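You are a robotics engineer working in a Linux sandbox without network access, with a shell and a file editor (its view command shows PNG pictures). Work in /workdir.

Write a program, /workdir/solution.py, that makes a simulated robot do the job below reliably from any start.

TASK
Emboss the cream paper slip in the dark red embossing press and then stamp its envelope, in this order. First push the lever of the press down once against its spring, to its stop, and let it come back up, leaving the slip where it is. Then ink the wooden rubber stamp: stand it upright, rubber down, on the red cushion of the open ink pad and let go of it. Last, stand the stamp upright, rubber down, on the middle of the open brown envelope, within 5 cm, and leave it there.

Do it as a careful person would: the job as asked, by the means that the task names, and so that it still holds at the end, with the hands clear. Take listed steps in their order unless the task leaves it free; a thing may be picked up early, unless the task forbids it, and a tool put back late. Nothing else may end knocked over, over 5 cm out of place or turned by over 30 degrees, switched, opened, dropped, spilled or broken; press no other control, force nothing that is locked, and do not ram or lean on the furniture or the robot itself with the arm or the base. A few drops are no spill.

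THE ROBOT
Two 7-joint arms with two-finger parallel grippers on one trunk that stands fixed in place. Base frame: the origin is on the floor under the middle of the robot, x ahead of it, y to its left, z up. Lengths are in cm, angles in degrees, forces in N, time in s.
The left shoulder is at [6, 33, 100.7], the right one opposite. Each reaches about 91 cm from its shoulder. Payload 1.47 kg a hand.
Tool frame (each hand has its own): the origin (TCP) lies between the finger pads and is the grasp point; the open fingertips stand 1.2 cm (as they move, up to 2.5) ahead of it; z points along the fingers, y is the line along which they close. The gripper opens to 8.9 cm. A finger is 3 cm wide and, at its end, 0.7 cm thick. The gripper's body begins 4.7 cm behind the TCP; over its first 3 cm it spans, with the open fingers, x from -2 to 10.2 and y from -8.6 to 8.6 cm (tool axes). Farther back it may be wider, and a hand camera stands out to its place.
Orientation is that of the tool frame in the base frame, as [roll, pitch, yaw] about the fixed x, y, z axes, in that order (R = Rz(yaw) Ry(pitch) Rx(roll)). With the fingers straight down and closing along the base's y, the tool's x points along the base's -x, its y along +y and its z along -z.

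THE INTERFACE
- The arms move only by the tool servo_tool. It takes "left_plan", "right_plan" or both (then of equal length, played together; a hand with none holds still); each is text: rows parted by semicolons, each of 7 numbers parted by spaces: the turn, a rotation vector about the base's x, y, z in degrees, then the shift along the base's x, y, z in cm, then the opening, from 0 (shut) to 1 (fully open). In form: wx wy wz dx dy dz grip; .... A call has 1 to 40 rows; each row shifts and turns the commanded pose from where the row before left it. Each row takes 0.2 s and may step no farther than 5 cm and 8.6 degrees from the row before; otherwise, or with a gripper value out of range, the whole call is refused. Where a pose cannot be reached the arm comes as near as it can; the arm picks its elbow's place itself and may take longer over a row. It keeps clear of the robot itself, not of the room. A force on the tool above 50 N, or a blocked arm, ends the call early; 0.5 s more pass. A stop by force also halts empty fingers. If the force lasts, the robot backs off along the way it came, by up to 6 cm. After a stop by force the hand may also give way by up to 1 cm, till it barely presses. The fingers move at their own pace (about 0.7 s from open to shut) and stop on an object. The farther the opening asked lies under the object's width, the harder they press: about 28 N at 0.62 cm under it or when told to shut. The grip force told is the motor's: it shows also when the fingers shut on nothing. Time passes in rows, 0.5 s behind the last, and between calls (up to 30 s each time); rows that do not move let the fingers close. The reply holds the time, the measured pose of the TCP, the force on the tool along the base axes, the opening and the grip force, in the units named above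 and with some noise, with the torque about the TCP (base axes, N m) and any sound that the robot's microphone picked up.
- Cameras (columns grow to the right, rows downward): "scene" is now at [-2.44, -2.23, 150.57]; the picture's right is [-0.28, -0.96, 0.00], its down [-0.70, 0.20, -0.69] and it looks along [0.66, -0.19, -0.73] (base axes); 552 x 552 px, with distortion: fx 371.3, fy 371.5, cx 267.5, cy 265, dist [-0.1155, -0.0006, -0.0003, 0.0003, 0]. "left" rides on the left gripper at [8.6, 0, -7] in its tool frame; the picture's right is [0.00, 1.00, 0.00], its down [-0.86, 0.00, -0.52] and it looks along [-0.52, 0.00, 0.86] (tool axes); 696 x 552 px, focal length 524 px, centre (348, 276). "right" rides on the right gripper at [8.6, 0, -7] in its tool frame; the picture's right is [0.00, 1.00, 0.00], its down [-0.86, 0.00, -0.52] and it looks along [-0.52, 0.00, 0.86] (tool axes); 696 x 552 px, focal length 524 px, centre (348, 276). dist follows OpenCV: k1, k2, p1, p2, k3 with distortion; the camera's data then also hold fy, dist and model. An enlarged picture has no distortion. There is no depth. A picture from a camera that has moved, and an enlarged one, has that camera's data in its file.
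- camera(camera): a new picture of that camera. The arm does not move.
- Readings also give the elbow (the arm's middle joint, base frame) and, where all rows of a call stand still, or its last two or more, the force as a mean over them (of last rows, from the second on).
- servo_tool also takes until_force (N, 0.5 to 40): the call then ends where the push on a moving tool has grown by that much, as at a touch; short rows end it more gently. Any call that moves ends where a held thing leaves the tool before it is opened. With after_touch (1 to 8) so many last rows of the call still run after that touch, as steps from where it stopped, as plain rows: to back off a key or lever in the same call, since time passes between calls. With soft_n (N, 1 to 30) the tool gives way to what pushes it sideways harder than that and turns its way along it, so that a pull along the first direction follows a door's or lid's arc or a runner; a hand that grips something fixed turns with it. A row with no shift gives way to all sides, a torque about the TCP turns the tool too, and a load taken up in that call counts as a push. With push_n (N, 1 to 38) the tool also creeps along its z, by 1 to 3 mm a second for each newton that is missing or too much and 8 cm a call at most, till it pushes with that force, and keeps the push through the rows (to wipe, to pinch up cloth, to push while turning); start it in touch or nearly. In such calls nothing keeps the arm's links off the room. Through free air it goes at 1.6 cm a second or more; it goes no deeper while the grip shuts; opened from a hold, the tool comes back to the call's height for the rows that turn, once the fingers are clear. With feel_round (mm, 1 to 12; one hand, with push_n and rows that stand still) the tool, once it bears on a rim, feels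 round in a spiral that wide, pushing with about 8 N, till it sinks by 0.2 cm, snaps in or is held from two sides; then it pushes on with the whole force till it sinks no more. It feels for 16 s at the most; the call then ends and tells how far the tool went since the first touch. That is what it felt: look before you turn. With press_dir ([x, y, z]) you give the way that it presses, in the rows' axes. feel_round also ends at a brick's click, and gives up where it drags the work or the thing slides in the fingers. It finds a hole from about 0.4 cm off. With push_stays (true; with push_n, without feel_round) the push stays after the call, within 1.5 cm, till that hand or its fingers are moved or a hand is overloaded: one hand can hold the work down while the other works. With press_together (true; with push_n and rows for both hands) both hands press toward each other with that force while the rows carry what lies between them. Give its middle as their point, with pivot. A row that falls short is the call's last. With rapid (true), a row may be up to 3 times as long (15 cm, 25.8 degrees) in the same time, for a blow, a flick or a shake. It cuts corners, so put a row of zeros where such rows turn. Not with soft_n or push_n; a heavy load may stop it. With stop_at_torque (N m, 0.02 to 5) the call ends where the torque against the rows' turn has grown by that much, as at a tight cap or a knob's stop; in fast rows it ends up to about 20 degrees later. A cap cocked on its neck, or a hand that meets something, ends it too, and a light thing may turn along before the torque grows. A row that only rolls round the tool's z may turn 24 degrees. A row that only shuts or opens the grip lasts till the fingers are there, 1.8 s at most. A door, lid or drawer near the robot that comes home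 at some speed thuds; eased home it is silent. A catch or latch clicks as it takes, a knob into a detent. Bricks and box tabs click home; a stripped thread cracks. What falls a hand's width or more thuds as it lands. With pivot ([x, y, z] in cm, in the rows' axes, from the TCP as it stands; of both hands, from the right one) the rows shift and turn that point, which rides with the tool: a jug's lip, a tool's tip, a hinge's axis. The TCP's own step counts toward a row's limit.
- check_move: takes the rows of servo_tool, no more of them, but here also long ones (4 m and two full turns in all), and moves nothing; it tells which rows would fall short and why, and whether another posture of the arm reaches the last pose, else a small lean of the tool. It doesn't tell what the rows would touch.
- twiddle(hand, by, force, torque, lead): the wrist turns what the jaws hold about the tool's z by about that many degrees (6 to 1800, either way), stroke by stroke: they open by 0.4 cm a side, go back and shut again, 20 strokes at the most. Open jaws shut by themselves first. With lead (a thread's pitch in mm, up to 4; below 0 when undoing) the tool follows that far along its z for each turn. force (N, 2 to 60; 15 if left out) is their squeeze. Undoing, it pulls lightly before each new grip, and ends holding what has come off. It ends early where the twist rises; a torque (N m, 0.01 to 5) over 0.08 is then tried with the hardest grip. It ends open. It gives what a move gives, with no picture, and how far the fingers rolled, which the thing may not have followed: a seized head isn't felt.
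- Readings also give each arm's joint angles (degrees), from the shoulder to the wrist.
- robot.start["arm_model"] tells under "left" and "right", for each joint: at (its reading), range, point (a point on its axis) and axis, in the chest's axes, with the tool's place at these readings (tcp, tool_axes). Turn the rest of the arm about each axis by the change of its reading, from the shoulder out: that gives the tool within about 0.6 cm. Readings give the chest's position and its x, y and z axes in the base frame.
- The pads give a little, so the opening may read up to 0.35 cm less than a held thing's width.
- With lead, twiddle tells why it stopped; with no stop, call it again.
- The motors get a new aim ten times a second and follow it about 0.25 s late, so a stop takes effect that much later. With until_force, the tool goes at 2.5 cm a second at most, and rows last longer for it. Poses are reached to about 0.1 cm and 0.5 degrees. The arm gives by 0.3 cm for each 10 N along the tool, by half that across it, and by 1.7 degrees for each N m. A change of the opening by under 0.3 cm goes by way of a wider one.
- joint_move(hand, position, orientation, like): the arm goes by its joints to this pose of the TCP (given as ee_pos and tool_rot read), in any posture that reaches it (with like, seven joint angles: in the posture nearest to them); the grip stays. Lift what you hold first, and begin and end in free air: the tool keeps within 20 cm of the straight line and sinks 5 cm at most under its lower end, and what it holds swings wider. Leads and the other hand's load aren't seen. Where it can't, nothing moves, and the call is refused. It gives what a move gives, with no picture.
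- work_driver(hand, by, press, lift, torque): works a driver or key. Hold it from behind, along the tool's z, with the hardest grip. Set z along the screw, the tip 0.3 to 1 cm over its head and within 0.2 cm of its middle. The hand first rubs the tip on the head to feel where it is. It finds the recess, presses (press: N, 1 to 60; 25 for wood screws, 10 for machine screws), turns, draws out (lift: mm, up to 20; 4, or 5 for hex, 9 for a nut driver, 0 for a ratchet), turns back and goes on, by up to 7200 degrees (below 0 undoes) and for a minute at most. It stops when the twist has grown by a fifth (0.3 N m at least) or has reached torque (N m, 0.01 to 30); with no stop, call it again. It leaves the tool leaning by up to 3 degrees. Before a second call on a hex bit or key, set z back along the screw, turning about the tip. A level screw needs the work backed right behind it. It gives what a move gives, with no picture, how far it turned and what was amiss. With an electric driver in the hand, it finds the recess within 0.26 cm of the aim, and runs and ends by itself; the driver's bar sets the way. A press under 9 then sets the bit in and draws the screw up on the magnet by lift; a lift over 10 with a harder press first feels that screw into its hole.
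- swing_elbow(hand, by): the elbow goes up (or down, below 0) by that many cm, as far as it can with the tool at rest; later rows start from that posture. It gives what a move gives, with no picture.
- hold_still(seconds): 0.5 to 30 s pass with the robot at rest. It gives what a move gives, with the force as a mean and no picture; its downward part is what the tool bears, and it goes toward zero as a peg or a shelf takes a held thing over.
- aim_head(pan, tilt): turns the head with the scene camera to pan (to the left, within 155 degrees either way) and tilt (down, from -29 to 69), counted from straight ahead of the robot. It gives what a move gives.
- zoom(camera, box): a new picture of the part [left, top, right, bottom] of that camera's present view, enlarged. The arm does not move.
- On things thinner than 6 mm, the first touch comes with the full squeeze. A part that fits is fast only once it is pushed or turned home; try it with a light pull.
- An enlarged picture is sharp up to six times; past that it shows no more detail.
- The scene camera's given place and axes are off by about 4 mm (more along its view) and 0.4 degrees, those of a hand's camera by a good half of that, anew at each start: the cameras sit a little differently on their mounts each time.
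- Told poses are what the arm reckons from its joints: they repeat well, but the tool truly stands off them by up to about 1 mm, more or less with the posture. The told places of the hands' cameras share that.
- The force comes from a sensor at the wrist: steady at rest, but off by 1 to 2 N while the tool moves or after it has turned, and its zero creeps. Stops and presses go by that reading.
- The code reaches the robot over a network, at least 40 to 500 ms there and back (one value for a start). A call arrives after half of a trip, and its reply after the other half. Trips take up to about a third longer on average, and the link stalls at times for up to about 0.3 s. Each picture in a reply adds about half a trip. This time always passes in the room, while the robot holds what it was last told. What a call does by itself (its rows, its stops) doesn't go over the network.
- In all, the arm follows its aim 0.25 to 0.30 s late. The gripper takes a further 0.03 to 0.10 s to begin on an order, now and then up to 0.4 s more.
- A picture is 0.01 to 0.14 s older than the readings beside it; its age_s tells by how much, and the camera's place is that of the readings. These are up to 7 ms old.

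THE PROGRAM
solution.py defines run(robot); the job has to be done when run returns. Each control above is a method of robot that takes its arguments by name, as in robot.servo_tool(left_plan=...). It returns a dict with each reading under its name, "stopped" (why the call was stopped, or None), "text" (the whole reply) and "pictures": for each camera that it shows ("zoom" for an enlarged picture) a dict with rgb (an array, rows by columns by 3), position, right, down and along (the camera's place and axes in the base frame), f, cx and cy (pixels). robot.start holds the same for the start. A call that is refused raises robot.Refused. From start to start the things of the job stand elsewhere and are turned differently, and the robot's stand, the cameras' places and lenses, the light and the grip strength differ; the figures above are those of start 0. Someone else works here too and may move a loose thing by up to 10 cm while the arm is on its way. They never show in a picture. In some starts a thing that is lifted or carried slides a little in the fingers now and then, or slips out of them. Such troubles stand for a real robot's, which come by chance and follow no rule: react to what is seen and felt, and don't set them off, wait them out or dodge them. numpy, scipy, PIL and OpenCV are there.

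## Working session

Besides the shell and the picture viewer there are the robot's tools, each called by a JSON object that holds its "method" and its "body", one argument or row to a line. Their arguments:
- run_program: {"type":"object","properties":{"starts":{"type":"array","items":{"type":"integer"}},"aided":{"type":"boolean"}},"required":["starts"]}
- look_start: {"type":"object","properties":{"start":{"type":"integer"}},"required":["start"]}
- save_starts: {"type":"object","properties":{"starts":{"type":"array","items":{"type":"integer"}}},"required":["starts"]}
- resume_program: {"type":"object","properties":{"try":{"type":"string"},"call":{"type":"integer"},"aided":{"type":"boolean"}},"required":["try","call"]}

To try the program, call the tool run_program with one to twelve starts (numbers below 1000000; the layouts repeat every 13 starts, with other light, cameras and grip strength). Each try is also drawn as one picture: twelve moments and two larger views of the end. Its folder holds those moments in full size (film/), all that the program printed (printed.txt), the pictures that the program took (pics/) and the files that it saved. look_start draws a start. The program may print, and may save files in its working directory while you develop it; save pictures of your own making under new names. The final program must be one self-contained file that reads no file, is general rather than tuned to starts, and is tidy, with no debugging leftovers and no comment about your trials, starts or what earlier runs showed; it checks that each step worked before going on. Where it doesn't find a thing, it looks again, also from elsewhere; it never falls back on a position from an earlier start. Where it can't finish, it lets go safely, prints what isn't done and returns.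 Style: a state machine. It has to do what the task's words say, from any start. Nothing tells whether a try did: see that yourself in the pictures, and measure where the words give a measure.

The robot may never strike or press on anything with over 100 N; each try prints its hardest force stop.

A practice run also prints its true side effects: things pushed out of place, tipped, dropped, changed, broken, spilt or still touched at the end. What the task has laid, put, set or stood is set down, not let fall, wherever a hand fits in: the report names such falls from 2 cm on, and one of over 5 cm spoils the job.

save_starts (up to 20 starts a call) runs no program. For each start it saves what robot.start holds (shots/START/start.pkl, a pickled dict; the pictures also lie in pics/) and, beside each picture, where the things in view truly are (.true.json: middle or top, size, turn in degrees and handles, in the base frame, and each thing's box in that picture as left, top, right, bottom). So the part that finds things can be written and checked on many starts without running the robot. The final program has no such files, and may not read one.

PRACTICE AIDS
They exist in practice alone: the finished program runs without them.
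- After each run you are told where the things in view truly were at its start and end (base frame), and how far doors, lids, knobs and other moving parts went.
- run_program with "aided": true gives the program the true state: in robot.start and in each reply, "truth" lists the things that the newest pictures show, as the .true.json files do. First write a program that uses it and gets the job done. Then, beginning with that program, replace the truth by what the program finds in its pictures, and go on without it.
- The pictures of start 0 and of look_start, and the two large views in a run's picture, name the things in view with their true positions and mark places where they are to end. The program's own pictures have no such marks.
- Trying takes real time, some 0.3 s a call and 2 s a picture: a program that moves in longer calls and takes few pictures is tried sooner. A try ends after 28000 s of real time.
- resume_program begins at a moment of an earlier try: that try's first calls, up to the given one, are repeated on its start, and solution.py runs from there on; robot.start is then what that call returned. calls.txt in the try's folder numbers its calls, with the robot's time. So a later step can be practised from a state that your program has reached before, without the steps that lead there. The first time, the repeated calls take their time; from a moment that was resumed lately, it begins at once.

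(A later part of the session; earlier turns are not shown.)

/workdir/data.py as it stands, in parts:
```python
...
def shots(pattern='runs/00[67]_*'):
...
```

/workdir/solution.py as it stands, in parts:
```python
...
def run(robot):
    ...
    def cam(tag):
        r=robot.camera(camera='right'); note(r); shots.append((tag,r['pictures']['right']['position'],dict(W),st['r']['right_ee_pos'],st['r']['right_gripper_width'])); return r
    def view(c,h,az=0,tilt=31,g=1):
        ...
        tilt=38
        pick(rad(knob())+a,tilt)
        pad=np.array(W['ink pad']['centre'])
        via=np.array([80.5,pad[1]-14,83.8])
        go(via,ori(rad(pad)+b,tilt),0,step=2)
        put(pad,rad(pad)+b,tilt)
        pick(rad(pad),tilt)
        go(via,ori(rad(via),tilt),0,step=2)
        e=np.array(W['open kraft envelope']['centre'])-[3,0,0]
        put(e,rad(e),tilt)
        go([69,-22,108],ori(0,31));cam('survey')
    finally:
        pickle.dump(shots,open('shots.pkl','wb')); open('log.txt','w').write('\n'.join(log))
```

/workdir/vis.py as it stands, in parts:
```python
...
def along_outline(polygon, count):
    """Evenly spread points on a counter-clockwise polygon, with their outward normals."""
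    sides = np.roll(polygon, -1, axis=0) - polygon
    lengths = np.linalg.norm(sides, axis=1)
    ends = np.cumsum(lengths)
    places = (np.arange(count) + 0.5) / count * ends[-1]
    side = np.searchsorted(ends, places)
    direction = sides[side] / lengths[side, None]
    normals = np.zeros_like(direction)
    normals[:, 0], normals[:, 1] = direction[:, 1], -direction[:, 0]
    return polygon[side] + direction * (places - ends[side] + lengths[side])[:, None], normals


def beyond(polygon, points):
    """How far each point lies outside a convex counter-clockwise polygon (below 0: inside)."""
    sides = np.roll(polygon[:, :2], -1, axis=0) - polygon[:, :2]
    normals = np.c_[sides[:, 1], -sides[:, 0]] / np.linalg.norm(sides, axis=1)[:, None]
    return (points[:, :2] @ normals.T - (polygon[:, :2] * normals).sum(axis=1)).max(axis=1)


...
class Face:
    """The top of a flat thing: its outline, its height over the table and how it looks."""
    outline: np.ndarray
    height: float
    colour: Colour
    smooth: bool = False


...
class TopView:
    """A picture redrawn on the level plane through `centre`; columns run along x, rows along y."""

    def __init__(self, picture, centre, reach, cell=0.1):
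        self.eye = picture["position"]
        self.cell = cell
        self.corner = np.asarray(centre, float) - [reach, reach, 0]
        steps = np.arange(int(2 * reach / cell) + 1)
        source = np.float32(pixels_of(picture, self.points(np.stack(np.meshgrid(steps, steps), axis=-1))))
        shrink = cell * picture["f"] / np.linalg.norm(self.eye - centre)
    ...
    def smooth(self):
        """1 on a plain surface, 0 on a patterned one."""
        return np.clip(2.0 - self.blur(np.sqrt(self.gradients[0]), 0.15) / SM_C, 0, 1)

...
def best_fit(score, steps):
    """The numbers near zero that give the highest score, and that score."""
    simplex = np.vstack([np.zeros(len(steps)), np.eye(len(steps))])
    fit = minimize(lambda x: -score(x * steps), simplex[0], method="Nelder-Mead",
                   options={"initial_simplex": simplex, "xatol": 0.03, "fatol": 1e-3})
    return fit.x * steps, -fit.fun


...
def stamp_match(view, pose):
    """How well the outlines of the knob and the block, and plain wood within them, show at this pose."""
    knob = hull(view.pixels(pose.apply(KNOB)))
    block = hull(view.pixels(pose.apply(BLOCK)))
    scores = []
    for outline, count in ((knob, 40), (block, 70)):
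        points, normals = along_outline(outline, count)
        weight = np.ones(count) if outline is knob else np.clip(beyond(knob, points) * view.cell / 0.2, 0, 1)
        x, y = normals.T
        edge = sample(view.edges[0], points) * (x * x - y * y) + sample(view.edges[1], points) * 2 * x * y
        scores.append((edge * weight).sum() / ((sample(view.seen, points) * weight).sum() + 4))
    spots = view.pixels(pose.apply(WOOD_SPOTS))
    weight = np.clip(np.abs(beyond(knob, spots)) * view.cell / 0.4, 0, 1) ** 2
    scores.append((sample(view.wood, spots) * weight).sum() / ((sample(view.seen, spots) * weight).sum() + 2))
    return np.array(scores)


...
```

```bash
cd /workdir; cat > main.py <<'E'
"""Emboss the slip in the press, ink the rubber stamp and stand it on the envelope.

The right hand does the job and finds everything with its own camera. The state machine is the
class Job at the end of the file. Lengths are in cm, angles in degrees, forces in N.
"""

from dataclasses import dataclass
from enum import Enum, auto
from functools import cached_property
from itertools import combinations, product

import cv2
import numpy as np
from scipy.ndimage import map_coordinates
from scipy.optimize import minimize
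from scipy.spatial import cKDTree
from scipy.spatial.transform import Rotation

UP = np.array([0.0, 0.0, 1.0])


# ---------------------------------------------------------------- geometry

@dataclass
class Pose:
    position: np.ndarray
    rotation: Rotation

    def apply(self, points):
        return self.position + self.rotation.apply(points)

    def moved(self, shift, turn=0.0):
        """This pose, shifted along the base's axes and turned about the vertical."""
        return Pose(self.position + shift, yawed(turn) * self.rotation)

    @property
    def yaw(self):
        return bearing(self.rotation.apply([1, 0, 0]))


def yawed(degrees):
    return Rotation.from_euler("z", degrees, degrees=True)


def bearing(direction):
    return float(np.degrees(np.arctan2(direction[1], direction[0])))


def wrapped(angle, period):
    return (angle + period / 2) % period - period / 2


def unit(vector):
    return vector / np.linalg.norm(vector, axis=-1, keepdims=True)


def at_height(point, z):
    return np.array([point[0], point[1], z], float)


def level_distance(a, b):
    return float(np.hypot(a[0] - b[0], a[1] - b[1]))


def rectangle(length, width, z=0.0):
    return np.array([(i * length / 2, j * width / 2, z) for i, j in ((1, 1), (-1, 1), (-1, -1), (1, -1))])


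def ring(radius, z=0.0, count=24):
    angles = np.linspace(0.0, 2 * np.pi, count, endpoint=False)
    return np.c_[radius * np.cos(angles), radius * np.sin(angles), np.full(count, z)]


def along_path(corners, count):
    """`count` points on each leg of a path, without the corners."""
    return np.vstack([np.linspace(a, b, count + 2)[1:-1] for a, b in zip(corners, corners[1:])])


def hull(points):
    return cv2.convexHull(np.float32(points))[:, 0].astype(float)


def along_outline(polygon, count):
    """Evenly spread points on a counter-clockwise polygon, with their outward normals."""
    sides = np.roll(polygon, -1, axis=0) - polygon
    lengths = np.linalg.norm(sides, axis=1)
    ends = np.cumsum(lengths)
    places = (np.arange(count) + 0.5) / count * ends[-1]
    side = np.searchsorted(ends, places)
    direction = unit(sides[side])
    normals = np.zeros_like(direction)
    normals[:, 0], normals[:, 1] = direction[:, 1], -direction[:, 0]
    return polygon[side] + direction * (places - ends[side] + lengths[side])[:, None], normals


def beyond(polygon, points):
    """How far each point lies outside a convex counter-clockwise polygon (below 0: inside)."""
    sides = np.roll(polygon, -1, axis=0) - polygon
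    normals = unit(np.c_[sides[:, 1], -sides[:, 0]])
    return (points[..., :2] @ normals.T - (polygon[:, :2] * normals).sum(axis=1)).max(axis=-1)


def best_fit(score, steps):
    """The numbers near zero that give the highest score, and that score."""
    simplex = np.vstack([np.zeros(len(steps)), np.eye(len(steps))])
    fit = minimize(lambda x: -score(x * steps), simplex[0], method="Nelder-Mead",
                   options={"initial_simplex": simplex, "xatol": 0.03, "fatol": 1e-3})
    return fit.x * steps, -fit.fun


# ---------------------------------------------------------------- the things, each in its own frame

@dataclass(frozen=True)
class Colour:
    hue: float
    spread: float
    saturation: tuple
    value: tuple


@dataclass(frozen=True, eq=False)
class Face:
    """The top of a flat thing: its outline, its height over the table and how it looks."""
    name: str
    outline: np.ndarray
    height: float
    colour: Colour
    smooth: bool = False

    @property
    def radius(self):
        return np.linalg.norm(self.outline, axis=1).max()


TAN = Colour(31, 11, (0.25, 0.78), (0.25, 1.0))
PRESS = Face("press", rectangle(23.0, 12.4), 1.2, Colour(-14, 27, (0.1, 0.65), (0.12, 0.8)))
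SLIP = Face("slip", rectangle(11.0, 5.8), 1.2, Colour(45, 20, (0.08, 0.42), (0.5, 1.0)))
PADDLE = Face("lever's paddle", rectangle(4.8, 3.4), 13.8, Colour(0, 180, (0.0, 0.25), (0.05, 0.5)))
CUSHION = Face("ink cushion", rectangle(9.9, 6.1), 1.15, Colour(-4, 12, (0.45, 0.9), (0.45, 1.0)))
ENVELOPE = Face("envelope", np.array([(-6.5, 8, 0), (-6.5, -8, 0), (5.5, -8, 0), (12.5, 0, 0), (5.5, 8, 0)]),
                0.1, TAN, smooth=True)

# The press: from the middle of its plate's top, with x toward the hinge of the lever.
HINGE = np.array([9.5, 0.0, 2.4])
PADDLE_AT_REST = np.array([-4.6, 0.0, 12.7])
LEVER_SWING = 24.0
LEVER = np.vstack([along_path([(11.5, y, 3.8), (6.5, y, 3.8), (-2.2, y, 11.6), (-7.2, y, 14.2)], 8)
                   for y in (-1.7, 0.0, 1.7)])

# The stamp: from the middle of its knob, with x along its block.
KNOB_HEIGHT = 6.1
KNOB_RADIUS = 1.56
KNOB = np.vstack([ring(r, z) for r, z in ((0.72, -3.1), (KNOB_RADIUS, -0.4), (1.52, 0.5), (1.0, 1.2), (0.2, 1.7))])
BLOCK = np.vstack([corner + ring(0.3, z, 8) for corner in rectangle(5.5, 2.5) for z in (-5.7, -4.7)])
RUBBER = rectangle(5.7, 2.7, -KNOB_HEIGHT)
WOOD_SPOTS = np.vstack([ring(0.5, 0.5, 5), ring(1.05, 0.3, 11)]
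                       + [rectangle(length, width, -4.6) for length in (3.4, 4.2, 5.0) for width in (0.7, 2.0)])

# The hand, in the tool frame.
CAMERA_SEAT = np.array([8.6, 0.0, -7.0])
CAMERA_DOWN_LEAN = 31.0
SHUT_TIP = 2.25
OPEN_FINGER_EDGE = np.array([(1.55, -5.15, -0.73), (1.55, -5.13, 0.86), (1.55, -4.57, 0.86),
                             (1.2, -4.43, 0.98), (-1.32, -4.43, 0.93), (-1.31, -4.43, -0.67)])
# Balls (x, y, z, radius) that cover the half-open hand up to the wrist, and a stamp in it (base axes).
HAND_BALLS = np.array([(0, side * y, z, r) for side in (-1, 1)
                       for y, z, r in ((3.4, 0.4, 1.8), (4.4, -2.5, 1.9), (6.2, -5.8, 2.3), (2.5, -9.5, 3.8))]
                      + [(0, 0, -14, 4.0), (0, 0, -19, 4.2), (0, 0, -24, 4.5), (8.6, 0, -6.5, 2.6)])
STAMP_BALLS = np.array([(0, 0, 0, 1.6), (0, 0, -4.8, 3.5)])


# ---------------------------------------------------------------- seeing

@dataclass
class Picture:
    rgb: np.ndarray
    eye: np.ndarray
    axes: np.ndarray
    focal: float
    middle: np.ndarray
    tool: Pose
    opening: float

    def pixels(self, points):
        rays = (points - self.eye) @ self.axes.T
        return self.middle - 0.5 + self.focal * rays[..., :2] / np.maximum(rays[..., 2:], 1e-3)

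    def field(self, z):
        """The middle and the reach of what is in sight on a level plane."""
        depth = (z - self.eye[2]) / self.axes[2, 2]
        return self.eye + depth * self.axes[2], 1.1 * depth * self.middle[0] / self.focal

    @cached_property
    def unhidden(self):
        """The mask of the pixels that the fingers leave free."""
        mask = np.ones(self.rgb.shape[:2], np.float32)
        inner = self.opening / 2
        tip = SHUT_TIP - 1.2 * (self.opening / 8.9) ** 2
        for side in (-1, 1):
            finger = [(x, side * y, z) for x in (-1.5, 1.7)
                      for y, z in ((inner, tip), (inner + 1.0, tip), (inner + 2.5, -4.0), (inner, -4.0))]
            cv2.fillConvexPoly(mask, np.int32(hull(self.pixels(self.tool.apply(finger)))), 0)
        return mask


class TopView:
    """A picture redrawn on the level plane through `centre`; columns run along x, rows along y."""

    def __init__(self, picture, centre, reach, cell=0.1):
        self.eye = picture.eye
        self.cell = cell
        self.corner = centre - [reach, reach, 0]
        steps = np.arange(int(2 * reach / cell) + 1)
        self.grid = self.points(np.stack(np.meshgrid(steps, steps), axis=-1))
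        source = np.float32(picture.pixels(self.grid))
        shrink = cell * picture.focal / np.linalg.norm(self.eye - centre)
        rgb = cv2.GaussianBlur(picture.rgb, (0, 0), max(0.6, 0.4 * shrink))
        self.rgb = cv2.remap(rgb, source, None, cv2.INTER_LINEAR, borderMode=cv2.BORDER_REPLICATE)
        self.seen = cv2.remap(picture.unhidden, source, None, cv2.INTER_NEAREST)

    def points(self, pixels):
        return self.corner + self.cell * np.asarray(pixels) @ np.eye(2, 3)

    def pixels(self, points):
        rays = points - self.eye
        on_plane = self.eye + rays * (self.corner[2] - self.eye[2]) / rays[:, 2:]
        return (on_plane - self.corner)[:, :2] / self.cell

    def blur(self, image, size):
        return cv2.GaussianBlur(image, (0, 0), size / self.cell)

    def coloured(self, colour):
        hue, saturation, value = cv2.split(cv2.cvtColor(self.blur(self.rgb, 0.07), cv2.COLOR_RGB2HSV))
        return self.seen * ((np.abs(wrapped(hue - colour.hue, 360)) <= colour.spread)
                            & (saturation >= colour.saturation[0]) & (saturation <= colour.saturation[1])
                            & (value >= colour.value[0]) & (value <= colour.value[1]))

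    def looks_like(self, face):
        return self.coloured(face.colour) * (self.smooth if face.smooth else 1)

    @cached_property
    def gradients(self):
        """The squared relative change of brightness per cm, and its parts by the doubled angle."""
        dy, dx = np.gradient(np.log(self.blur(self.rgb, 0.06) + 0.08), self.cell, axis=(0, 1))
        return (dx * dx + dy * dy).mean(axis=2), (dx * dx - dy * dy).mean(axis=2), (2 * dx * dy).mean(axis=2)

    @cached_property
    def edges(self):
        """The cosine and sine of the edges' doubled angle, fading to 0 where there is no edge."""
        square, cosine, sine = self.gradients
        return self.seen * cosine / (square + 0.1), self.seen * sine / (square + 0.1)

    @cached_property
    def smooth(self):
        """1 on a plain surface, 0 on a patterned one."""
        return np.clip(2.0 - self.blur(np.sqrt(self.gradients[0]), 0.15) / 0.55, 0, 1)

    @cached_property
    def wood(self):
        return self.blur(self.coloured(TAN), 0.1) * self.smooth

    @cached_property
    def pattern(self):
        """The fine texture, from -1 to 1, whatever the light."""
        logs = np.log(self.rgb.mean(axis=2) + 0.08)
        return np.tanh(6 * (self.blur(logs, 0.15) - self.blur(logs, 0.8)))


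def sample(image, pixels):
    return map_coordinates(image, [pixels[..., 1], pixels[..., 0]], order=1)


def seat_error(pictures):
    """How far the camera sits off its told place (in its own axes), from where the open fingers show."""
    first = pictures[0]
    grey = cv2.GaussianBlur(np.log(np.mean([p.rgb for p in pictures], axis=(0, 3)) + 0.04), (0, 0), 1.5)
    edge = along_path(OPEN_FINGER_EDGE, 12)
    onward = edge + 0.01 * np.repeat(np.diff(OPEN_FINGER_EDGE, axis=0), 12, axis=0)
    points = first.tool.apply(np.vstack([edge, onward * [1, -1, 1]]))
    tangents = unit(first.pixels(first.tool.apply(np.vstack([onward, edge * [1, -1, 1]]))) - first.pixels(points))
    outward = 2 * np.c_[tangents[:, 1], -tangents[:, 0]]

    def contrast(errors):
        pixels = first.pixels(points - (errors @ first.axes)[..., None, :])
        return np.tanh(4 * (sample(grey, pixels + outward) - sample(grey, pixels - outward))).mean(axis=-1)

    trials = np.array(list(product(np.arange(-0.84, 0.85, 0.07), repeat=3)))
    rough = trials[np.argmax(np.concatenate([contrast(part) for part in np.array_split(trials, 25)]))]
    change, score = best_fit(lambda x: contrast(rough + x), [0.04, 0.04, 0.08])
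    return rough + change if score > 0.4 else np.zeros(3)


def table_height(pictures, centre):
    """The height of the plane on which pictures from different places agree, or None."""
    def agreement(z, cell):
        views = [TopView(picture, at_height(centre, z), 20, cell) for picture in pictures]
        pairs = [(a.pattern * a.seen * b.seen, b.pattern * a.seen * b.seen) for a, b in combinations(views, 2)]
        return 2 * sum((a * b).mean() for a, b in pairs) / (sum((a * a + b * b).mean() for a, b in pairs) + 0.01)

    rough = max(pictures[0].eye[2] - np.geomspace(28, 66, 64), key=lambda z: agreement(z, 0.4))
    score, z = max((agreement(z, 0.2), z) for z in rough + np.arange(-0.6, 0.65, 0.1))
    return z if score > 0.3 else None


def face_match(view, mask, face, pose):
    """How well the face's colour ends at its outline, from 0 to 1; a small part may be hidden."""
    points, normals = along_outline(pose.apply(face.outline), 80)
    inner, outer = (view.pixels(np.vstack([points + side * gap * normals for gap in (0.15, 0.4, 0.7)]))
                    for side in (-1, 1))
    seen = sample(view.seen, inner) * sample(view.seen, outer)
    return ((sample(mask, inner) - sample(mask, outer)) * seen).mean() / max(seen.mean(), 0.9)


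def fit_face(picture, face, guess):
    """The score and the pose of a face that lies close to the guess."""
    view = TopView(picture, guess.position, face.radius + 3)
    mask = view.blur(view.looks_like(face), 0.12)
    change, score = best_fit(lambda x: face_match(view, mask, face, guess.moved([x[0], x[1], 0], x[2])),
                             [0.4, 0.4, 3.0])
    return score, guess.moved([change[0], change[1], 0], change[2])


def guess_face(picture, face, z, near):
    """The pose at which the face's shape best covers its colour."""
    view = TopView(picture, *(picture.field(z) if near is None else (at_height(near, z), face.radius + 4)), 0.15)
    cell = 3 * view.cell
    mask = view.blur(view.looks_like(face), 0.2)[::3, ::3]
    half = int(face.radius / cell) + 4
    steps = cell * np.arange(-half, half + 1)
    grid = np.stack(np.meshgrid(steps, steps), axis=-1)
    guesses = []
    for yaw in range(0, 360, 6):
        out = beyond(yawed(yaw).apply(face.outline), grid)
        inner, outer = (out < 0) & (out > -2.5), (out > 0) & (out < 1.2)
        cover = cv2.filter2D(mask, -1, inner / inner.sum() - outer / outer.sum(), borderType=cv2.BORDER_CONSTANT)
        _, score, _, place = cv2.minMaxLoc(cover)
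        guesses.append((score, place, yaw))
    _, place, yaw = max(guesses)
    return Pose(view.points(3 * np.array(place)), yawed(yaw))


def find_face(pictures, face, table, near=None):
    """The pose of a face from the picture that shows it best and most squarely, or None."""
    fits = []
    for picture in pictures:
        score, pose = fit_face(picture, face, guess_face(picture, face, table + face.height, near))
        if score > 0.38:
            fits.append((score - 0.005 * level_distance(pose.position, picture.eye), pose))
    return max(fits, key=lambda fit: fit[0])[1] if fits else None


def still_there(picture, face, pose, held_stamp):
    """Whether the part of a face that shows past the fingers and the held stamp is where it was."""
    view = TopView(picture, pose.position, face.radius + 2)
    shown = view.seen.copy()
    stamp_outline = np.int32(hull(view.pixels(held_stamp.apply(np.vstack([KNOB, BLOCK])))))
    cv2.fillConvexPoly(shown, stamp_outline, 0)
    cv2.polylines(shown, [stamp_outline], True, 0, int(1.0 / view.cell))
    mask = view.looks_like(face)
    out = beyond(pose.apply(face.outline), view.grid)
    inner, outer = shown * ((out < -0.2) & (out > -2.0)), shown * ((out > 0.2) & (out < 1.5))
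    return (mask * inner).sum() / (inner.sum() + 1) - 2 * (mask * outer).sum() / (outer.sum() + 1) > 0.4


def stamp_match(view, pose):
    """How well the outlines of the knob and the block, and plain wood within them, show at this pose."""
    knob = hull(view.pixels(pose.apply(KNOB)))
    block = hull(view.pixels(pose.apply(BLOCK)))
    scores = []
    for outline, count in ((knob, 40), (block, 70)):
        points, normals = along_outline(outline, count)
        weight = np.ones(count) if outline is knob else np.clip(beyond(knob, points) * view.cell / 0.2, 0, 1)
        x, y = normals.T
        edge = sample(view.edges[0], points) * (x * x - y * y) + sample(view.edges[1], points) * 2 * x * y
        scores.append((edge * weight).sum() / ((sample(view.seen, points) * weight).sum() + 4))
    spots = view.pixels(pose.apply(WOOD_SPOTS))
    weight = np.clip(np.abs(beyond(knob, spots)) * view.cell / 0.4, 0, 1) ** 2
    scores.append((sample(view.wood, spots) * weight).sum() / ((sample(view.seen, spots) * weight).sum() + 2))
    return np.cbrt(np.prod(np.maximum(scores, 0.01)))


def knob_spots(view, count):
    """The places that look most like a round wooden knob."""
    steps = view.cell * np.arange(-24, 25)
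    x, y = np.meshgrid(steps, steps)
    radius, angle = np.hypot(x, y), np.arctan2(y, x)
    rim = np.exp(-0.5 * ((radius - KNOB_RADIUS - 0.03) / 0.09) ** 2)
    disc = np.float32(radius < 1.1)
    roundness = sum(cv2.filter2D(edge, -1, rim * wave(2 * angle)) for edge, wave in zip(view.edges, (np.cos, np.sin)))
    likeness = roundness * cv2.filter2D(view.wood, -1, disc)
    for _ in range(count):
        place = cv2.minMaxLoc(likeness)[3]
        cv2.circle(likeness, place, 8, 0, -1)
        yield view.points(place)


def fit_stamp(pictures, knob):
    """The score and the pose of an upright stamp with its knob about here; two pictures also give its height."""
    views = [TopView(picture, knob, 8.0, 0.08) for picture in pictures]
    views = [view for view in views if sample(view.seen, view.pixels(knob + ring(1.0))).mean() > 0.9]
    if not views:
        return 0.0, None
    guess = max((Pose(knob, yawed(yaw)) for yaw in range(-90, 90, 6)),
                key=lambda pose: sum(stamp_match(view, pose) for view in views))

    def changed(x):
        return guess.moved([x[1], x[2], x[3:].sum()], x[0])

    change, score = best_fit(lambda x: np.mean([stamp_match(view, changed(x)) for view in views]),
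                             [3.0, 0.15, 0.15, 0.3] if len(views) > 1 else [3.0, 0.15, 0.15])
    return score, changed(change)


def find_stamp(pictures, knob_heights, near=None):
    """The pose of the upright stamp whose knob is at about one of these heights, or None."""
    spots = []
    for picture in pictures:
        z = knob_heights[0]
        view = TopView(picture, *(picture.field(z) if near is None else (at_height(near, z), 4.5)), 0.08)
        for spot, z in product(knob_spots(view, 2), knob_heights):
            knob = picture.eye + (spot - picture.eye) * (z - picture.eye[2]) / (spot[2] - picture.eye[2])
            if all(np.linalg.norm(knob - other) > 0.4 for other in spots):
                spots.append(knob)
    score, pose = max((fit_stamp(pictures, knob) for knob in spots), key=lambda fit: fit[0])
    return pose if score > 0.5 else None


def tall_spots(pictures, centre, table):
    """The places on the table that tall things hide: there, no two pictures agree."""
    views = [TopView(picture, at_height(centre, table), 32, 0.2) for picture in pictures]
    flat = np.zeros(views[0].seen.shape, bool)
    for a, b in combinations(views, 2):
        mismatch = a.blur((a.pattern - b.pattern) ** 2, 0.5) / (a.blur(a.pattern ** 2 + b.pattern ** 2, 0.5) + 0.1)
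        lit = a.blur(np.minimum(a.rgb, b.rgb).max(axis=2), 0.5) > 0.12
        flat |= (a.seen * b.seen > 0) & lit & (mismatch < 0.45)
    hidden = np.uint8(~flat & (sum(view.seen for view in views) > 1))
    hidden = cv2.morphologyEx(hidden, cv2.MORPH_OPEN, cv2.getStructuringElement(cv2.MORPH_ELLIPSE, (17, 17)))
    return views[0].grid[::3, ::3][hidden[::3, ::3] > 0]


# ---------------------------------------------------------------- planning

SHOULDER = np.array([6.0, -33.0, 100.7])
WRIST_BEHIND = 24.7
WRIST_ASIDE = 7.6
WRIST_REACH = 63.6
GRIP_BELOW_KNOB = 0.3
CARRY_GAP = 1.8


def outward(point):
    return bearing(point - SHOULDER)


def hand_pose(position, heading, lean):
    """The fingers lean from straight down toward the heading, with the camera on their upper side."""
    return Pose(np.asarray(position, float), Rotation.from_euler("xyz", [180, -lean, heading], degrees=True))


def viewing_pose(eye):
    """The pose of the hand whose camera looks straight down from this place."""
    pose = hand_pose(eye, outward(eye) / 2, CAMERA_DOWN_LEAN)
    return pose.moved(-pose.rotation.apply(CAMERA_SEAT))


def backed_off(pose, distance):
    return pose.moved(distance * (0.25 * UP - pose.rotation.apply(UP)))


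def wrist_of(pose):
    """The middle of the wrist, when it lies toward the shoulder, and the axis that it bends about."""
    fingers = pose.rotation.apply(UP)
    behind = pose.position - WRIST_BEHIND * fingers
    axis = unit(np.cross(fingers, SHOULDER - behind))
    return behind + WRIST_ASIDE * np.cross(axis, fingers), axis


def least_lean(position, heading, lowest):
    """The smallest lean of the fingers at which the arm reaches this place, or None."""
    for lean in range(lowest, 57, 2):
        if np.linalg.norm(wrist_of(hand_pose(position, heading, lean))[0] - SHOULDER) < WRIST_REACH:
            return lean
    return None


def clearance(pose, obstacles):
    """The smallest gap between the obstacles and the forearm, the hand and a stamp in it."""
    wrist, axis = wrist_of(pose)
    forearm = unit(SHOULDER - wrist)
    arm = [wrist - 5 * axis, wrist, wrist + 5 * axis, wrist + 5 * forearm, wrist + 10 * forearm]
    centres = np.vstack([pose.apply(HAND_BALLS[:, :3]), pose.position + STAMP_BALLS[:, :3], arm])
    return (obstacles.query(centres)[0] - np.r_[HAND_BALLS[:, 3], STAMP_BALLS[:, 3], np.full(len(arm), 4.2)]).min()


def crowding(gap):
    return 8 * max(0.0, 3.0 - gap) ** 2


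def between(a, b, share):
    turn = Rotation.from_rotvec(share * (b.rotation * a.rotation.inv()).as_rotvec())
    return Pose(a.position + share * (b.position - a.position), turn * a.rotation)


def plan_grips(source, target, wanted_turn, obstacles):
    """The hand's poses for taking the stamp and for setting it down, or None.

    Both lean alike, so that the stamp stays upright. Their headings differ by the wanted turn
    (None: any) as far as the arm's reach and the room around the hand allow.
    """
    def choices(position, swings):
        for swing in swings:
            lean = least_lean(position, outward(position) + swing, 32)
            if lean is not None:
                yield swing, lean

    plans = []
    for (swing_a, lean_a), (swing_b, lean_b) in product(choices(source, range(-35, 41, 5)),
                                                        choices(target, range(-20, 21, 5))):
        lean = max(lean_a, lean_b)
        take = hand_pose(source, outward(source) + swing_a, lean)
        put = hand_pose(target, outward(target) + swing_b, lean)
        gaps = clearance(take, obstacles), clearance(put, obstacles)
        askew = 0.0 if wanted_turn is None else abs(wrapped(put.yaw - take.yaw - wanted_turn, 180))
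        cost = max(0.0, askew - 8) + (swing_a ** 2 + swing_b ** 2) / 100 + sum(map(crowding, gaps))
        if min(gaps) > -2.0:
            plans.append((cost, take, put))
    return min(plans, key=lambda plan: plan[0])[1:] if plans else None


def plan_detour(start, end, obstacles):
    """The pose to pass on the way between two poses so as to keep clear of the obstacles."""
    aside = yawed(bearing(end.position - start.position)).apply([0, 1, 0])

    def cost(via):
        legs = (start, via), (via, end)
        gaps = [clearance(between(a, b, share), obstacles) for a, b in legs for share in np.linspace(0, 1, 6)]
        return sum(level_distance(a.position, b.position) for a, b in legs) + sum(map(crowding, gaps)) / 3

    return min((between(start, end, share).moved(side * aside)
                for share in (0.5, 0.3, 0.7) for side in np.arange(-7.5, 8, 1.5)), key=cost)


# ---------------------------------------------------------------- moving

ROW_SECONDS = 0.2
ROWS_PER_CALL = 40
OPEN, HALF_OPEN, SHUT = 1.0, 0.68, 0.0


class Setback(Exception):
    """A step did not work."""


class Arm:
    """One arm, with the pose that it was last told and its latest readings."""

    def __init__(self, robot, side):
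        self.robot = robot
        self.side = side
        self.reply = robot.start
        self.aim = self.pose
        self.grip = OPEN
        self.seat_error = np.zeros(3)

    @property
    def pose(self):
        return Pose(np.array(self.reply[f"{self.side}_ee_pos"], float),
                    Rotation.from_euler("xyz", self.reply[f"{self.side}_tool_rot"], degrees=True))

    @property
    def opening(self):
        return self.reply[f"{self.side}_gripper_width"]

    @property
    def upward_force(self):
        return self.reply[f"{self.side}_contact_force"][2]

    def play(self, rows, **options):
        """Run rows of turns and shifts; returns why they ended early or fell short, or None."""
        for first in range(0, len(rows), ROWS_PER_CALL):
            plan = "; ".join(" ".join(f"{value:.4f}" for value in (*row, self.grip))
                             for row in rows[first:first + ROWS_PER_CALL])
            self.reply = self.robot.servo_tool(**{f"{self.side}_plan": plan}, **options)
            trouble = self.reply["stopped"] or next((key for key in self.reply if "out of reach" in key), None)
            if trouble:
                self.aim = self.pose
                return trouble
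        return None

    def try_move(self, *poses, speed=18.0, **options):
        """Go through the poses in straight lines; returns why the hand did not get there, or None."""
        rows = []
        for start, end in zip((self.aim, *poses), poses):
            turn = (end.rotation * start.rotation.inv()).as_rotvec(degrees=True)
            shift = end.position - start.position
            count = int(max(np.linalg.norm(shift) / (speed * ROW_SECONDS), np.linalg.norm(turn) / 6.0)) + 1
            rows += [np.r_[turn, shift] / count] * count
        trouble = self.play(rows, **options)
        if not trouble:
            self.aim = poses[-1]
        return trouble

    def move(self, *poses, **options):
        trouble = self.try_move(*poses, **options)
        if trouble:
            raise Setback(f"a move ended early: {trouble}")

    def touch(self, *poses, speed, force):
        """Go through the poses until something pushes back; returns whether it did."""
        self.try_move(*poses, speed=speed, until_force=force)
        return bool(self.reply["stopped"])

    def rest(self, rows=1):
        self.play([np.zeros(6)] * rows)

    def set_grip(self, grip):
        self.grip = grip
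        self.rest()

    def unwind(self, pose):
        """Go to a pose in free air by the joints, ending with the elbow up and the wrist untwisted."""
        self.reply = self.robot.joint_move(hand=self.side, position=pose.position.tolist(),
                                           orientation=pose.rotation.as_euler("xyz", degrees=True).tolist(),
                                           like=[outward(pose.position), 0, 0, 110, 0, 45, 0])
        self.aim = self.pose
        if self.reply["stopped"]:
            raise Setback(f"a move ended early: {self.reply['stopped']}")

    def look(self):
        """A picture from the hand at rest."""
        self.rest()
        shot = self.robot.camera(camera=self.side)["pictures"][self.side]
        axes = np.array([shot["right"], shot["down"], shot["along"]], float)
        return Picture(np.float32(shot["rgb"]) / 256, shot["position"] + self.seat_error @ axes, axes, shot["f"],
                       np.array([shot["cx"], shot["cy"]]), self.pose, self.opening)

    def calibrate(self, pictures):
        """Correct the camera's place, in these pictures and in all later ones."""
        error = seat_error(pictures)
        self.seat_error = self.seat_error + error
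        for picture in pictures:
            picture.eye = picture.eye + error @ picture.axes


# ---------------------------------------------------------------- the job

# Places for the camera that together cover what the right arm can reach, tried in this order.
LOOKOUTS = np.array([(72, -22, 122), (70, -42, 122), (64, -4, 122), (56, -26, 126)], float)
LEFT_HAND_REST = np.array([36.0, 38.0, 112.0])
MOST_SETBACKS = 10
MOST_OFF_MIDDLE = 2.5


class State(Enum):
    PREPARE = auto()
    SURVEY = auto()
    FIND_LEVER = auto()
    PUSH_LEVER = auto()
    CHECK_PRESS = auto()
    FIND_STAMP = auto()
    PLAN = auto()
    GRASP = auto()
    CARRY = auto()
    SET_DOWN = auto()
    RECOVER = auto()
    GIVE_UP = auto()
    END = auto()


class NotInSight(Setback):
    """A thing was not found from the present lookout."""


class Job:
    """Each state is a method that returns the next state, or raises Setback."""

    def __init__(self, robot):
        self.robot = robot
        self.arm = Arm(robot, "right")
        self.idle_arm = Arm(robot, "left")
        self.prepared = False
        self.lever_pushed = False
        self.embossed = False
        self.destinations = [CUSHION, ENVELOPE]
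        self.holding = False
        self.set_downs = 0
        self.just_set_down = False
        self.setbacks = 0
        self.misses = 0
        self.pictures = []
        self.table = self.press = self.paddle = self.slip = self.stamp = self.destination = None
        self.take = self.put = self.route = None

    def run(self):
        steps = {
            State.PREPARE: self.prepare,
            State.SURVEY: self.survey,
            State.FIND_LEVER: self.find_lever,
            State.PUSH_LEVER: self.push_lever,
            State.CHECK_PRESS: self.check_press,
            State.FIND_STAMP: self.find_stamp,
            State.PLAN: self.plan,
            State.GRASP: self.grasp,
            State.CARRY: self.carry,
            State.SET_DOWN: self.set_down,
            State.RECOVER: self.recover,
            State.GIVE_UP: self.give_up,
        }
        state = State.PREPARE
        while state is not State.END:
            try:
                state = steps[state]()
            except (Setback, self.robot.Refused) as trouble:
                print(f"{state.name}: {trouble}")
                self.setbacks += 1
                self.misses += isinstance(trouble, NotInSight)
                if state is State.GIVE_UP:
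                    state = State.END
                else:
                    state = State.RECOVER if self.setbacks < MOST_SETBACKS else State.GIVE_UP

    # ------------------------------------------------------------ states

    def prepare(self):
        """Take the left hand out of the way and bring the right one over the table."""
        self.idle_arm.move(Pose(LEFT_HAND_REST, self.idle_arm.aim.rotation))
        self.arm.unwind(viewing_pose(LOOKOUTS[self.setbacks % len(LOOKOUTS)]))
        self.prepared = True
        return State.SURVEY

    def survey(self):
        """Photograph the table from three places side by side."""
        eyes = [self.lookout + shift for shift in ((0, -13, 0), (2, 0, 0), (0, 13, 0))]
        if self.arm.aim.position[1] > self.lookout[1]:
            eyes.reverse()
        self.arm.grip = OPEN
        self.pictures = [self.look_from(eye) for eye in eyes]
        if self.table is None:
            self.arm.calibrate(self.pictures)
            self.table = table_height(self.pictures, self.lookout)
        if self.table is None:
            raise NotInSight("the table is not in sight")
        if self.embossed:
            return State.FIND_STAMP
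        return State.CHECK_PRESS if self.lever_pushed else State.FIND_LEVER

    def find_lever(self):
        """Look at the press from above, for the end that the paddle is at and for the slip."""
        self.press = self.find(PRESS)
        picture = self.look_from(self.press.position + 35 * UP)
        plate_score, plate = fit_face(picture, PRESS, self.press)
        ends = [plate, plate.moved(0, 180)]
        fits = [fit_face(picture, PADDLE, Pose(end.apply(PADDLE_AT_REST), end.rotation)) for end in ends]
        best = int(fits[1][0] > fits[0][0])
        self.press, (paddle_score, self.paddle) = ends[best], fits[best]
        self.slip = find_face([picture, *self.pictures], SLIP, self.table, near=plate.position)
        if min(plate_score, paddle_score) < 0.38 or self.slip is None:
            raise NotInSight("the press with its raised lever and the slip is not in sight")
        return State.PUSH_LEVER

    def push_lever(self):
        """Push the paddle along its arc to the stop with the shut fingers, and ease it back up."""
        ahead = outward(self.paddle.position)
        heading = ahead + wrapped(self.press.yaw - ahead, 90)
        lean = least_lean(self.paddle.position, heading, 0)
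        if lean is None:
            raise Setback("the lever is out of reach")

        def on_paddle(swing):
            lever = Rotation.from_euler("y", -swing, degrees=True).apply(PADDLE_AT_REST - HINGE)
            return hand_pose(self.press.apply(HINGE + lever) + (SHUT_TIP + 0.3) * UP, heading, lean)

        above = on_paddle(0).moved(2.5 * UP)
        self.arm.grip = SHUT
        self.arm.move(above.moved(4 * UP), above)
        free_force = self.arm.upward_force
        if self.arm.touch(*map(on_paddle, np.arange(0, LEVER_SWING + 7, 3)), speed=2.5, force=8):
            contact = self.arm.pose.position
            self.arm.move(self.arm.aim.moved(-0.9 * UP), speed=1.5)
            firm = self.arm.upward_force - free_force > 8 and contact[2] - self.arm.pose.position[2] < 0.4
            self.lever_pushed = firm and abs(contact[2] - on_paddle(LEVER_SWING).position[2]) < 2.0
        way_back = [pose for pose in map(on_paddle, np.arange(LEVER_SWING, -1, -3))
                    if pose.position[2] > self.arm.pose.position[2]]
        self.arm.move(*way_back, above, speed=4.0)
        self.arm.move(above.moved(4 * UP))
        if not self.lever_pushed:
            raise Setback("the lever's stop was not felt")
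        return State.CHECK_PRESS

    def check_press(self):
        """See that the lever has come back up and the slip has stayed."""
        self.arm.grip = OPEN
        picture = self.look_from(self.press.position + 35 * UP)
        score, paddle = fit_face(picture, PADDLE, self.paddle)
        if score < 0.38 or level_distance(paddle.position, self.paddle.position) > 0.5:
            raise NotInSight("the lever is not seen back up")
        slip = find_face([picture, *self.pictures], SLIP, self.table, near=self.press.position)
        if slip is None or level_distance(slip.position, self.slip.position) > 2.0:
            raise NotInSight("the slip is not seen in its place")
        self.embossed = True
        print("The slip is embossed and the lever is back up.")
        return State.SURVEY

    def find_stamp(self):
        """Find the stamp and, if it was just set down, judge whether it stands where it should."""
        self.stamp = find_stamp(self.pictures, self.table + KNOB_HEIGHT + np.array([0, CUSHION.height]))
        if self.stamp is None:
            raise NotInSight("no upright stamp is in sight")
        if self.just_set_down and self.stands_on(self.destinations[0]):
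            print(f"The stamp stands on the {self.destinations.pop(0).name}.")
            self.set_downs = 0
        self.just_set_down = False
        return State.PLAN if self.destinations else State.END

    def plan(self):
        """Choose how to take the stamp, which way to carry it and how to set it down."""
        face = self.destinations[0]
        if self.set_downs >= 4:
            return State.GIVE_UP
        self.destination = self.find(face)
        obstacles = self.obstacles()
        source = self.stamp.position - GRIP_BELOW_KNOB * UP
        target = self.destination.position + (KNOB_HEIGHT - GRIP_BELOW_KNOB) * UP
        grips = plan_grips(source, target, self.destination.yaw - self.stamp.yaw if face is CUSHION else None, obstacles)
        if grips is None:
            raise Setback(f"the hand cannot take the stamp to the {face.name}")
        self.take, self.put = grips
        level = self.table + CUSHION.height + CARRY_GAP + KNOB_HEIGHT - GRIP_BELOW_KNOB
        start, end = (Pose(at_height(pose.position, level), pose.rotation) for pose in grips)
        self.route = [start, plan_detour(start, end, obstacles), end]
        return State.GRASP

    def grasp(self):
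        """Close in on the knob, looking at each stage, and shut the fingers on it."""
        self.arm.move(backed_off(self.take, 17), backed_off(self.take, 10))
        self.follow_stamp(1.0)
        self.arm.grip = HALF_OPEN
        self.arm.move(backed_off(self.take, 4.5), speed=12.0)
        self.follow_stamp(0.8)
        self.arm.move(self.take, speed=2.5, until_force=6)
        self.follow_stamp(0.6)
        if level_distance(self.take.position, self.arm.pose.position) > 0.15:
            self.arm.move(self.arm.aim.moved(self.take.position - self.arm.pose.position))
        self.arm.set_grip(SHUT)
        self.holding = True
        self.check_grip("the fingers missed the knob")
        return State.CARRY

    def carry(self):
        """Carry the stamp low over the table, and see that its destination has not moved."""
        face = self.destinations[0]
        self.arm.move(self.route[0], speed=6.0)
        self.check_grip()
        self.arm.move(*self.route[1:], speed=11.0)
        picture = self.arm.look()
        self.check_grip()
        held = Pose(picture.tool.position + GRIP_BELOW_KNOB * UP, yawed(self.stamp.yaw + self.put.yaw - self.take.yaw))
        if not still_there(picture, face, self.destination, held):
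            raise Setback(f"the {face.name} is not where it was")
        return State.SET_DOWN

    def set_down(self):
        """Stand the stamp on its destination and let go of it."""
        self.lower(self.put)
        self.check_grip()
        self.release()
        self.set_downs += 1
        self.just_set_down = True
        return State.SURVEY

    def recover(self):
        """Free the hand and look at everything anew."""
        if not self.prepared:
            return State.PREPARE
        self.free_hand()
        return State.SURVEY

    def give_up(self):
        """Say what is not done, and leave the hand empty and clear."""
        undone = ["embossing the slip"] * (not self.embossed)
        undone += [f"standing the stamp on the {face.name}" for face in self.destinations]
        print(f"Not done: {', '.join(undone)}.")
        self.free_hand()
        return State.END

    # ------------------------------------------------------------ what the states share

    @property
    def lookout(self):
        return LOOKOUTS[self.misses % len(LOOKOUTS)]

    def look_from(self, eye):
        self.arm.move(viewing_pose(eye))
        return self.arm.look()

    def find(self, face):
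        pose = find_face(self.pictures, face, self.table)
        if pose is None:
            raise NotInSight(f"the {face.name} is not in sight")
        return pose

    def stands_on(self, face):
        place = self.find(face)
        if abs(self.stamp.position[2] - KNOB_HEIGHT - place.position[2]) > 0.8:
            return False
        if face is ENVELOPE:
            return level_distance(self.stamp.position, place.position) < MOST_OFF_MIDDLE
        return beyond(place.apply(face.outline), self.stamp.apply(RUBBER)).max() < 0.1

    def obstacles(self):
        """Points on the lever and on columns over whatever else stands tall on the table."""
        spots = tall_spots(self.pictures, self.lookout, self.table)
        spots = spots[(np.linalg.norm((spots - self.stamp.position)[:, :2], axis=1) > 5.0)
                      & (beyond(self.press.apply(PRESS.outline), spots) > 1.5)]
        return cKDTree(np.vstack([self.press.apply(LEVER)] + [spots + z * UP for z in np.arange(1.0, 15.5, 2.0)]))

    def follow_stamp(self, tolerance):
        """Correct the grip's place from a new picture."""
        seen = find_stamp([self.arm.look()], [self.stamp.position[2]], near=self.stamp.position)
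        if seen is None or level_distance(seen.position, self.stamp.position) > tolerance:
            raise Setback("the stamp is not where it was")
        shift = seen.position - self.stamp.position
        self.stamp, self.take, self.route[0] = (pose.moved(shift) for pose in (self.stamp, self.take, self.route[0]))

    def knob_in_fingers(self):
        return self.holding and 2.2 < self.arm.opening < 2 * KNOB_RADIUS + 0.4

    def check_grip(self, complaint="the stamp has slipped out of the fingers"):
        if not self.knob_in_fingers():
            raise Setback(complaint)

    def lower(self, pose):
        if not self.arm.touch(pose.moved(-1.0 * UP), speed=1.2, force=3):
            raise Setback("nothing was felt under the stamp")

    def release(self):
        """Open the fingers and draw the hand back and up."""
        self.arm.set_grip(max(HALF_OPEN, self.arm.grip))
        self.holding = False
        here = self.arm.aim
        self.arm.move(backed_off(here, 4.5), speed=7.0)
        self.arm.move(backed_off(here, 15))

    def free_hand(self):
        """Put a held stamp back where it was taken, and lift the hand off the table."""
        if self.knob_in_fingers():
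            self.arm.try_move(Pose(at_height(self.arm.aim.position, self.route[0].position[2]), self.arm.aim.rotation),
                              speed=6.0)
            self.arm.try_move(self.route[1], self.route[0], speed=9.0)
        if self.knob_in_fingers():
            self.arm.touch(self.arm.aim.moved(-4.0 * UP), speed=1.2, force=3)
        if self.holding:
            self.release()
        elif self.table is not None and self.arm.aim.position[2] < self.table + 20:
            self.arm.move(self.arm.aim.moved(4 * UP), speed=7.0)
            self.arm.move(backed_off(self.arm.aim, 11))


def run(robot):
    Job(robot).run()
E
cat > harness.py <<'E'


# ======== practice harness (not part of the final program)
import pickle as _pk, time as _tm
class _Spy:
    def __init__(s,robot):
        s._r=robot; s.start=robot.start; s.Refused=robot.Refused; s.W={}; s.shots=[]; s.log=[]; s.last=robot.start; s.state='start'; s.note(robot.start); s.W0=dict(s.W)
    def note(s,r):
        for t in r.get('truth',[]): s.W[t['name']]=t
    def __getattr__(s,n):
        def f(**k):
            k=HOOK(s,n,k) or k
            r=getattr(s._r,n)(**k); s.note(r)
            if n=='camera': s.shots.append((s.state,r['pictures']['right']['position'],dict(s.W),s.last['right_ee_pos'],s.last['right_gripper_width'],s.last['right_tool_rot']))
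            else:
                s.last=r; t=s.W.get('rubber stamp',{})
                ex=[(a,str(v)[:120]) for a,v in r.items() if a not in s.start and 'allow' not in a and 'mean' not in a]
                s.log.append(' '.join(map(str,(s.state,r['time'],r['right_ee_pos'],r['right_contact_force'],r['right_gripper_width'],t.get('handles',[0])[0],t.get('yaw'),t.get('tilt'),'lev',s.W.get('embosser lever',{}).get('now'),np.round(r['right_joint angles']).astype(int),ex))))
            return r
        return f
def HOOK(s,n,k): return None
def run(robot):
    spy=_Spy(robot); job=Job(spy); spy.job=job; info=[]
    def wrap(name):
        f=getattr(job,name)
        def g():
            spy.state=name; t=_tm.process_time()
            BEFORE(spy,job,name)
            out=f(); W=spy.W
            spy.log.append(f'# {name} cpu {_tm.process_time()-t:.1f}')
            if name=='plan':
                info.append((len(spy.shots),job.destinations[0].name,[(p.position,p.rotation.as_matrix()) for p in (job.destination,job.stamp,job.take,job.put,job.press)]))
                o=job.obstacles(); e=job.stamp.position-W['rubber stamp']['handles'][0] if W else 0
                print('  plan swing %d %d lean %d gaps %.1f %.1f %.1f'%(job.take.yaw-outward(job.take.position),job.put.yaw-outward(job.put.position),round(-job.take.rotation.as_euler('xyz',degrees=True)[1]),clearance(job.take,o),clearance(job.route[1],o),clearance(job.put,o)),'err',np.round(e,1))
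            if name=='find_lever': print('  table %.2f'%job.table)
            return out
        setattr(job,name,g)
    for st in State:
        if st is not State.END: wrap(st.name.lower())
    try: job.run()
    finally:
        _pk.dump(spy.shots,open('shots.pkl','wb')); _pk.dump(dict(seat=job.arm.seat_error,table=job.table,plans=info),open('info.pkl','wb')); open('log.txt','w').write('\n'.join(spy.log))
def BEFORE(spy,job,name): pass
E
cat main.py harness.py > solution.py; python3 -c "import solution"
```

```text
(no output)
```

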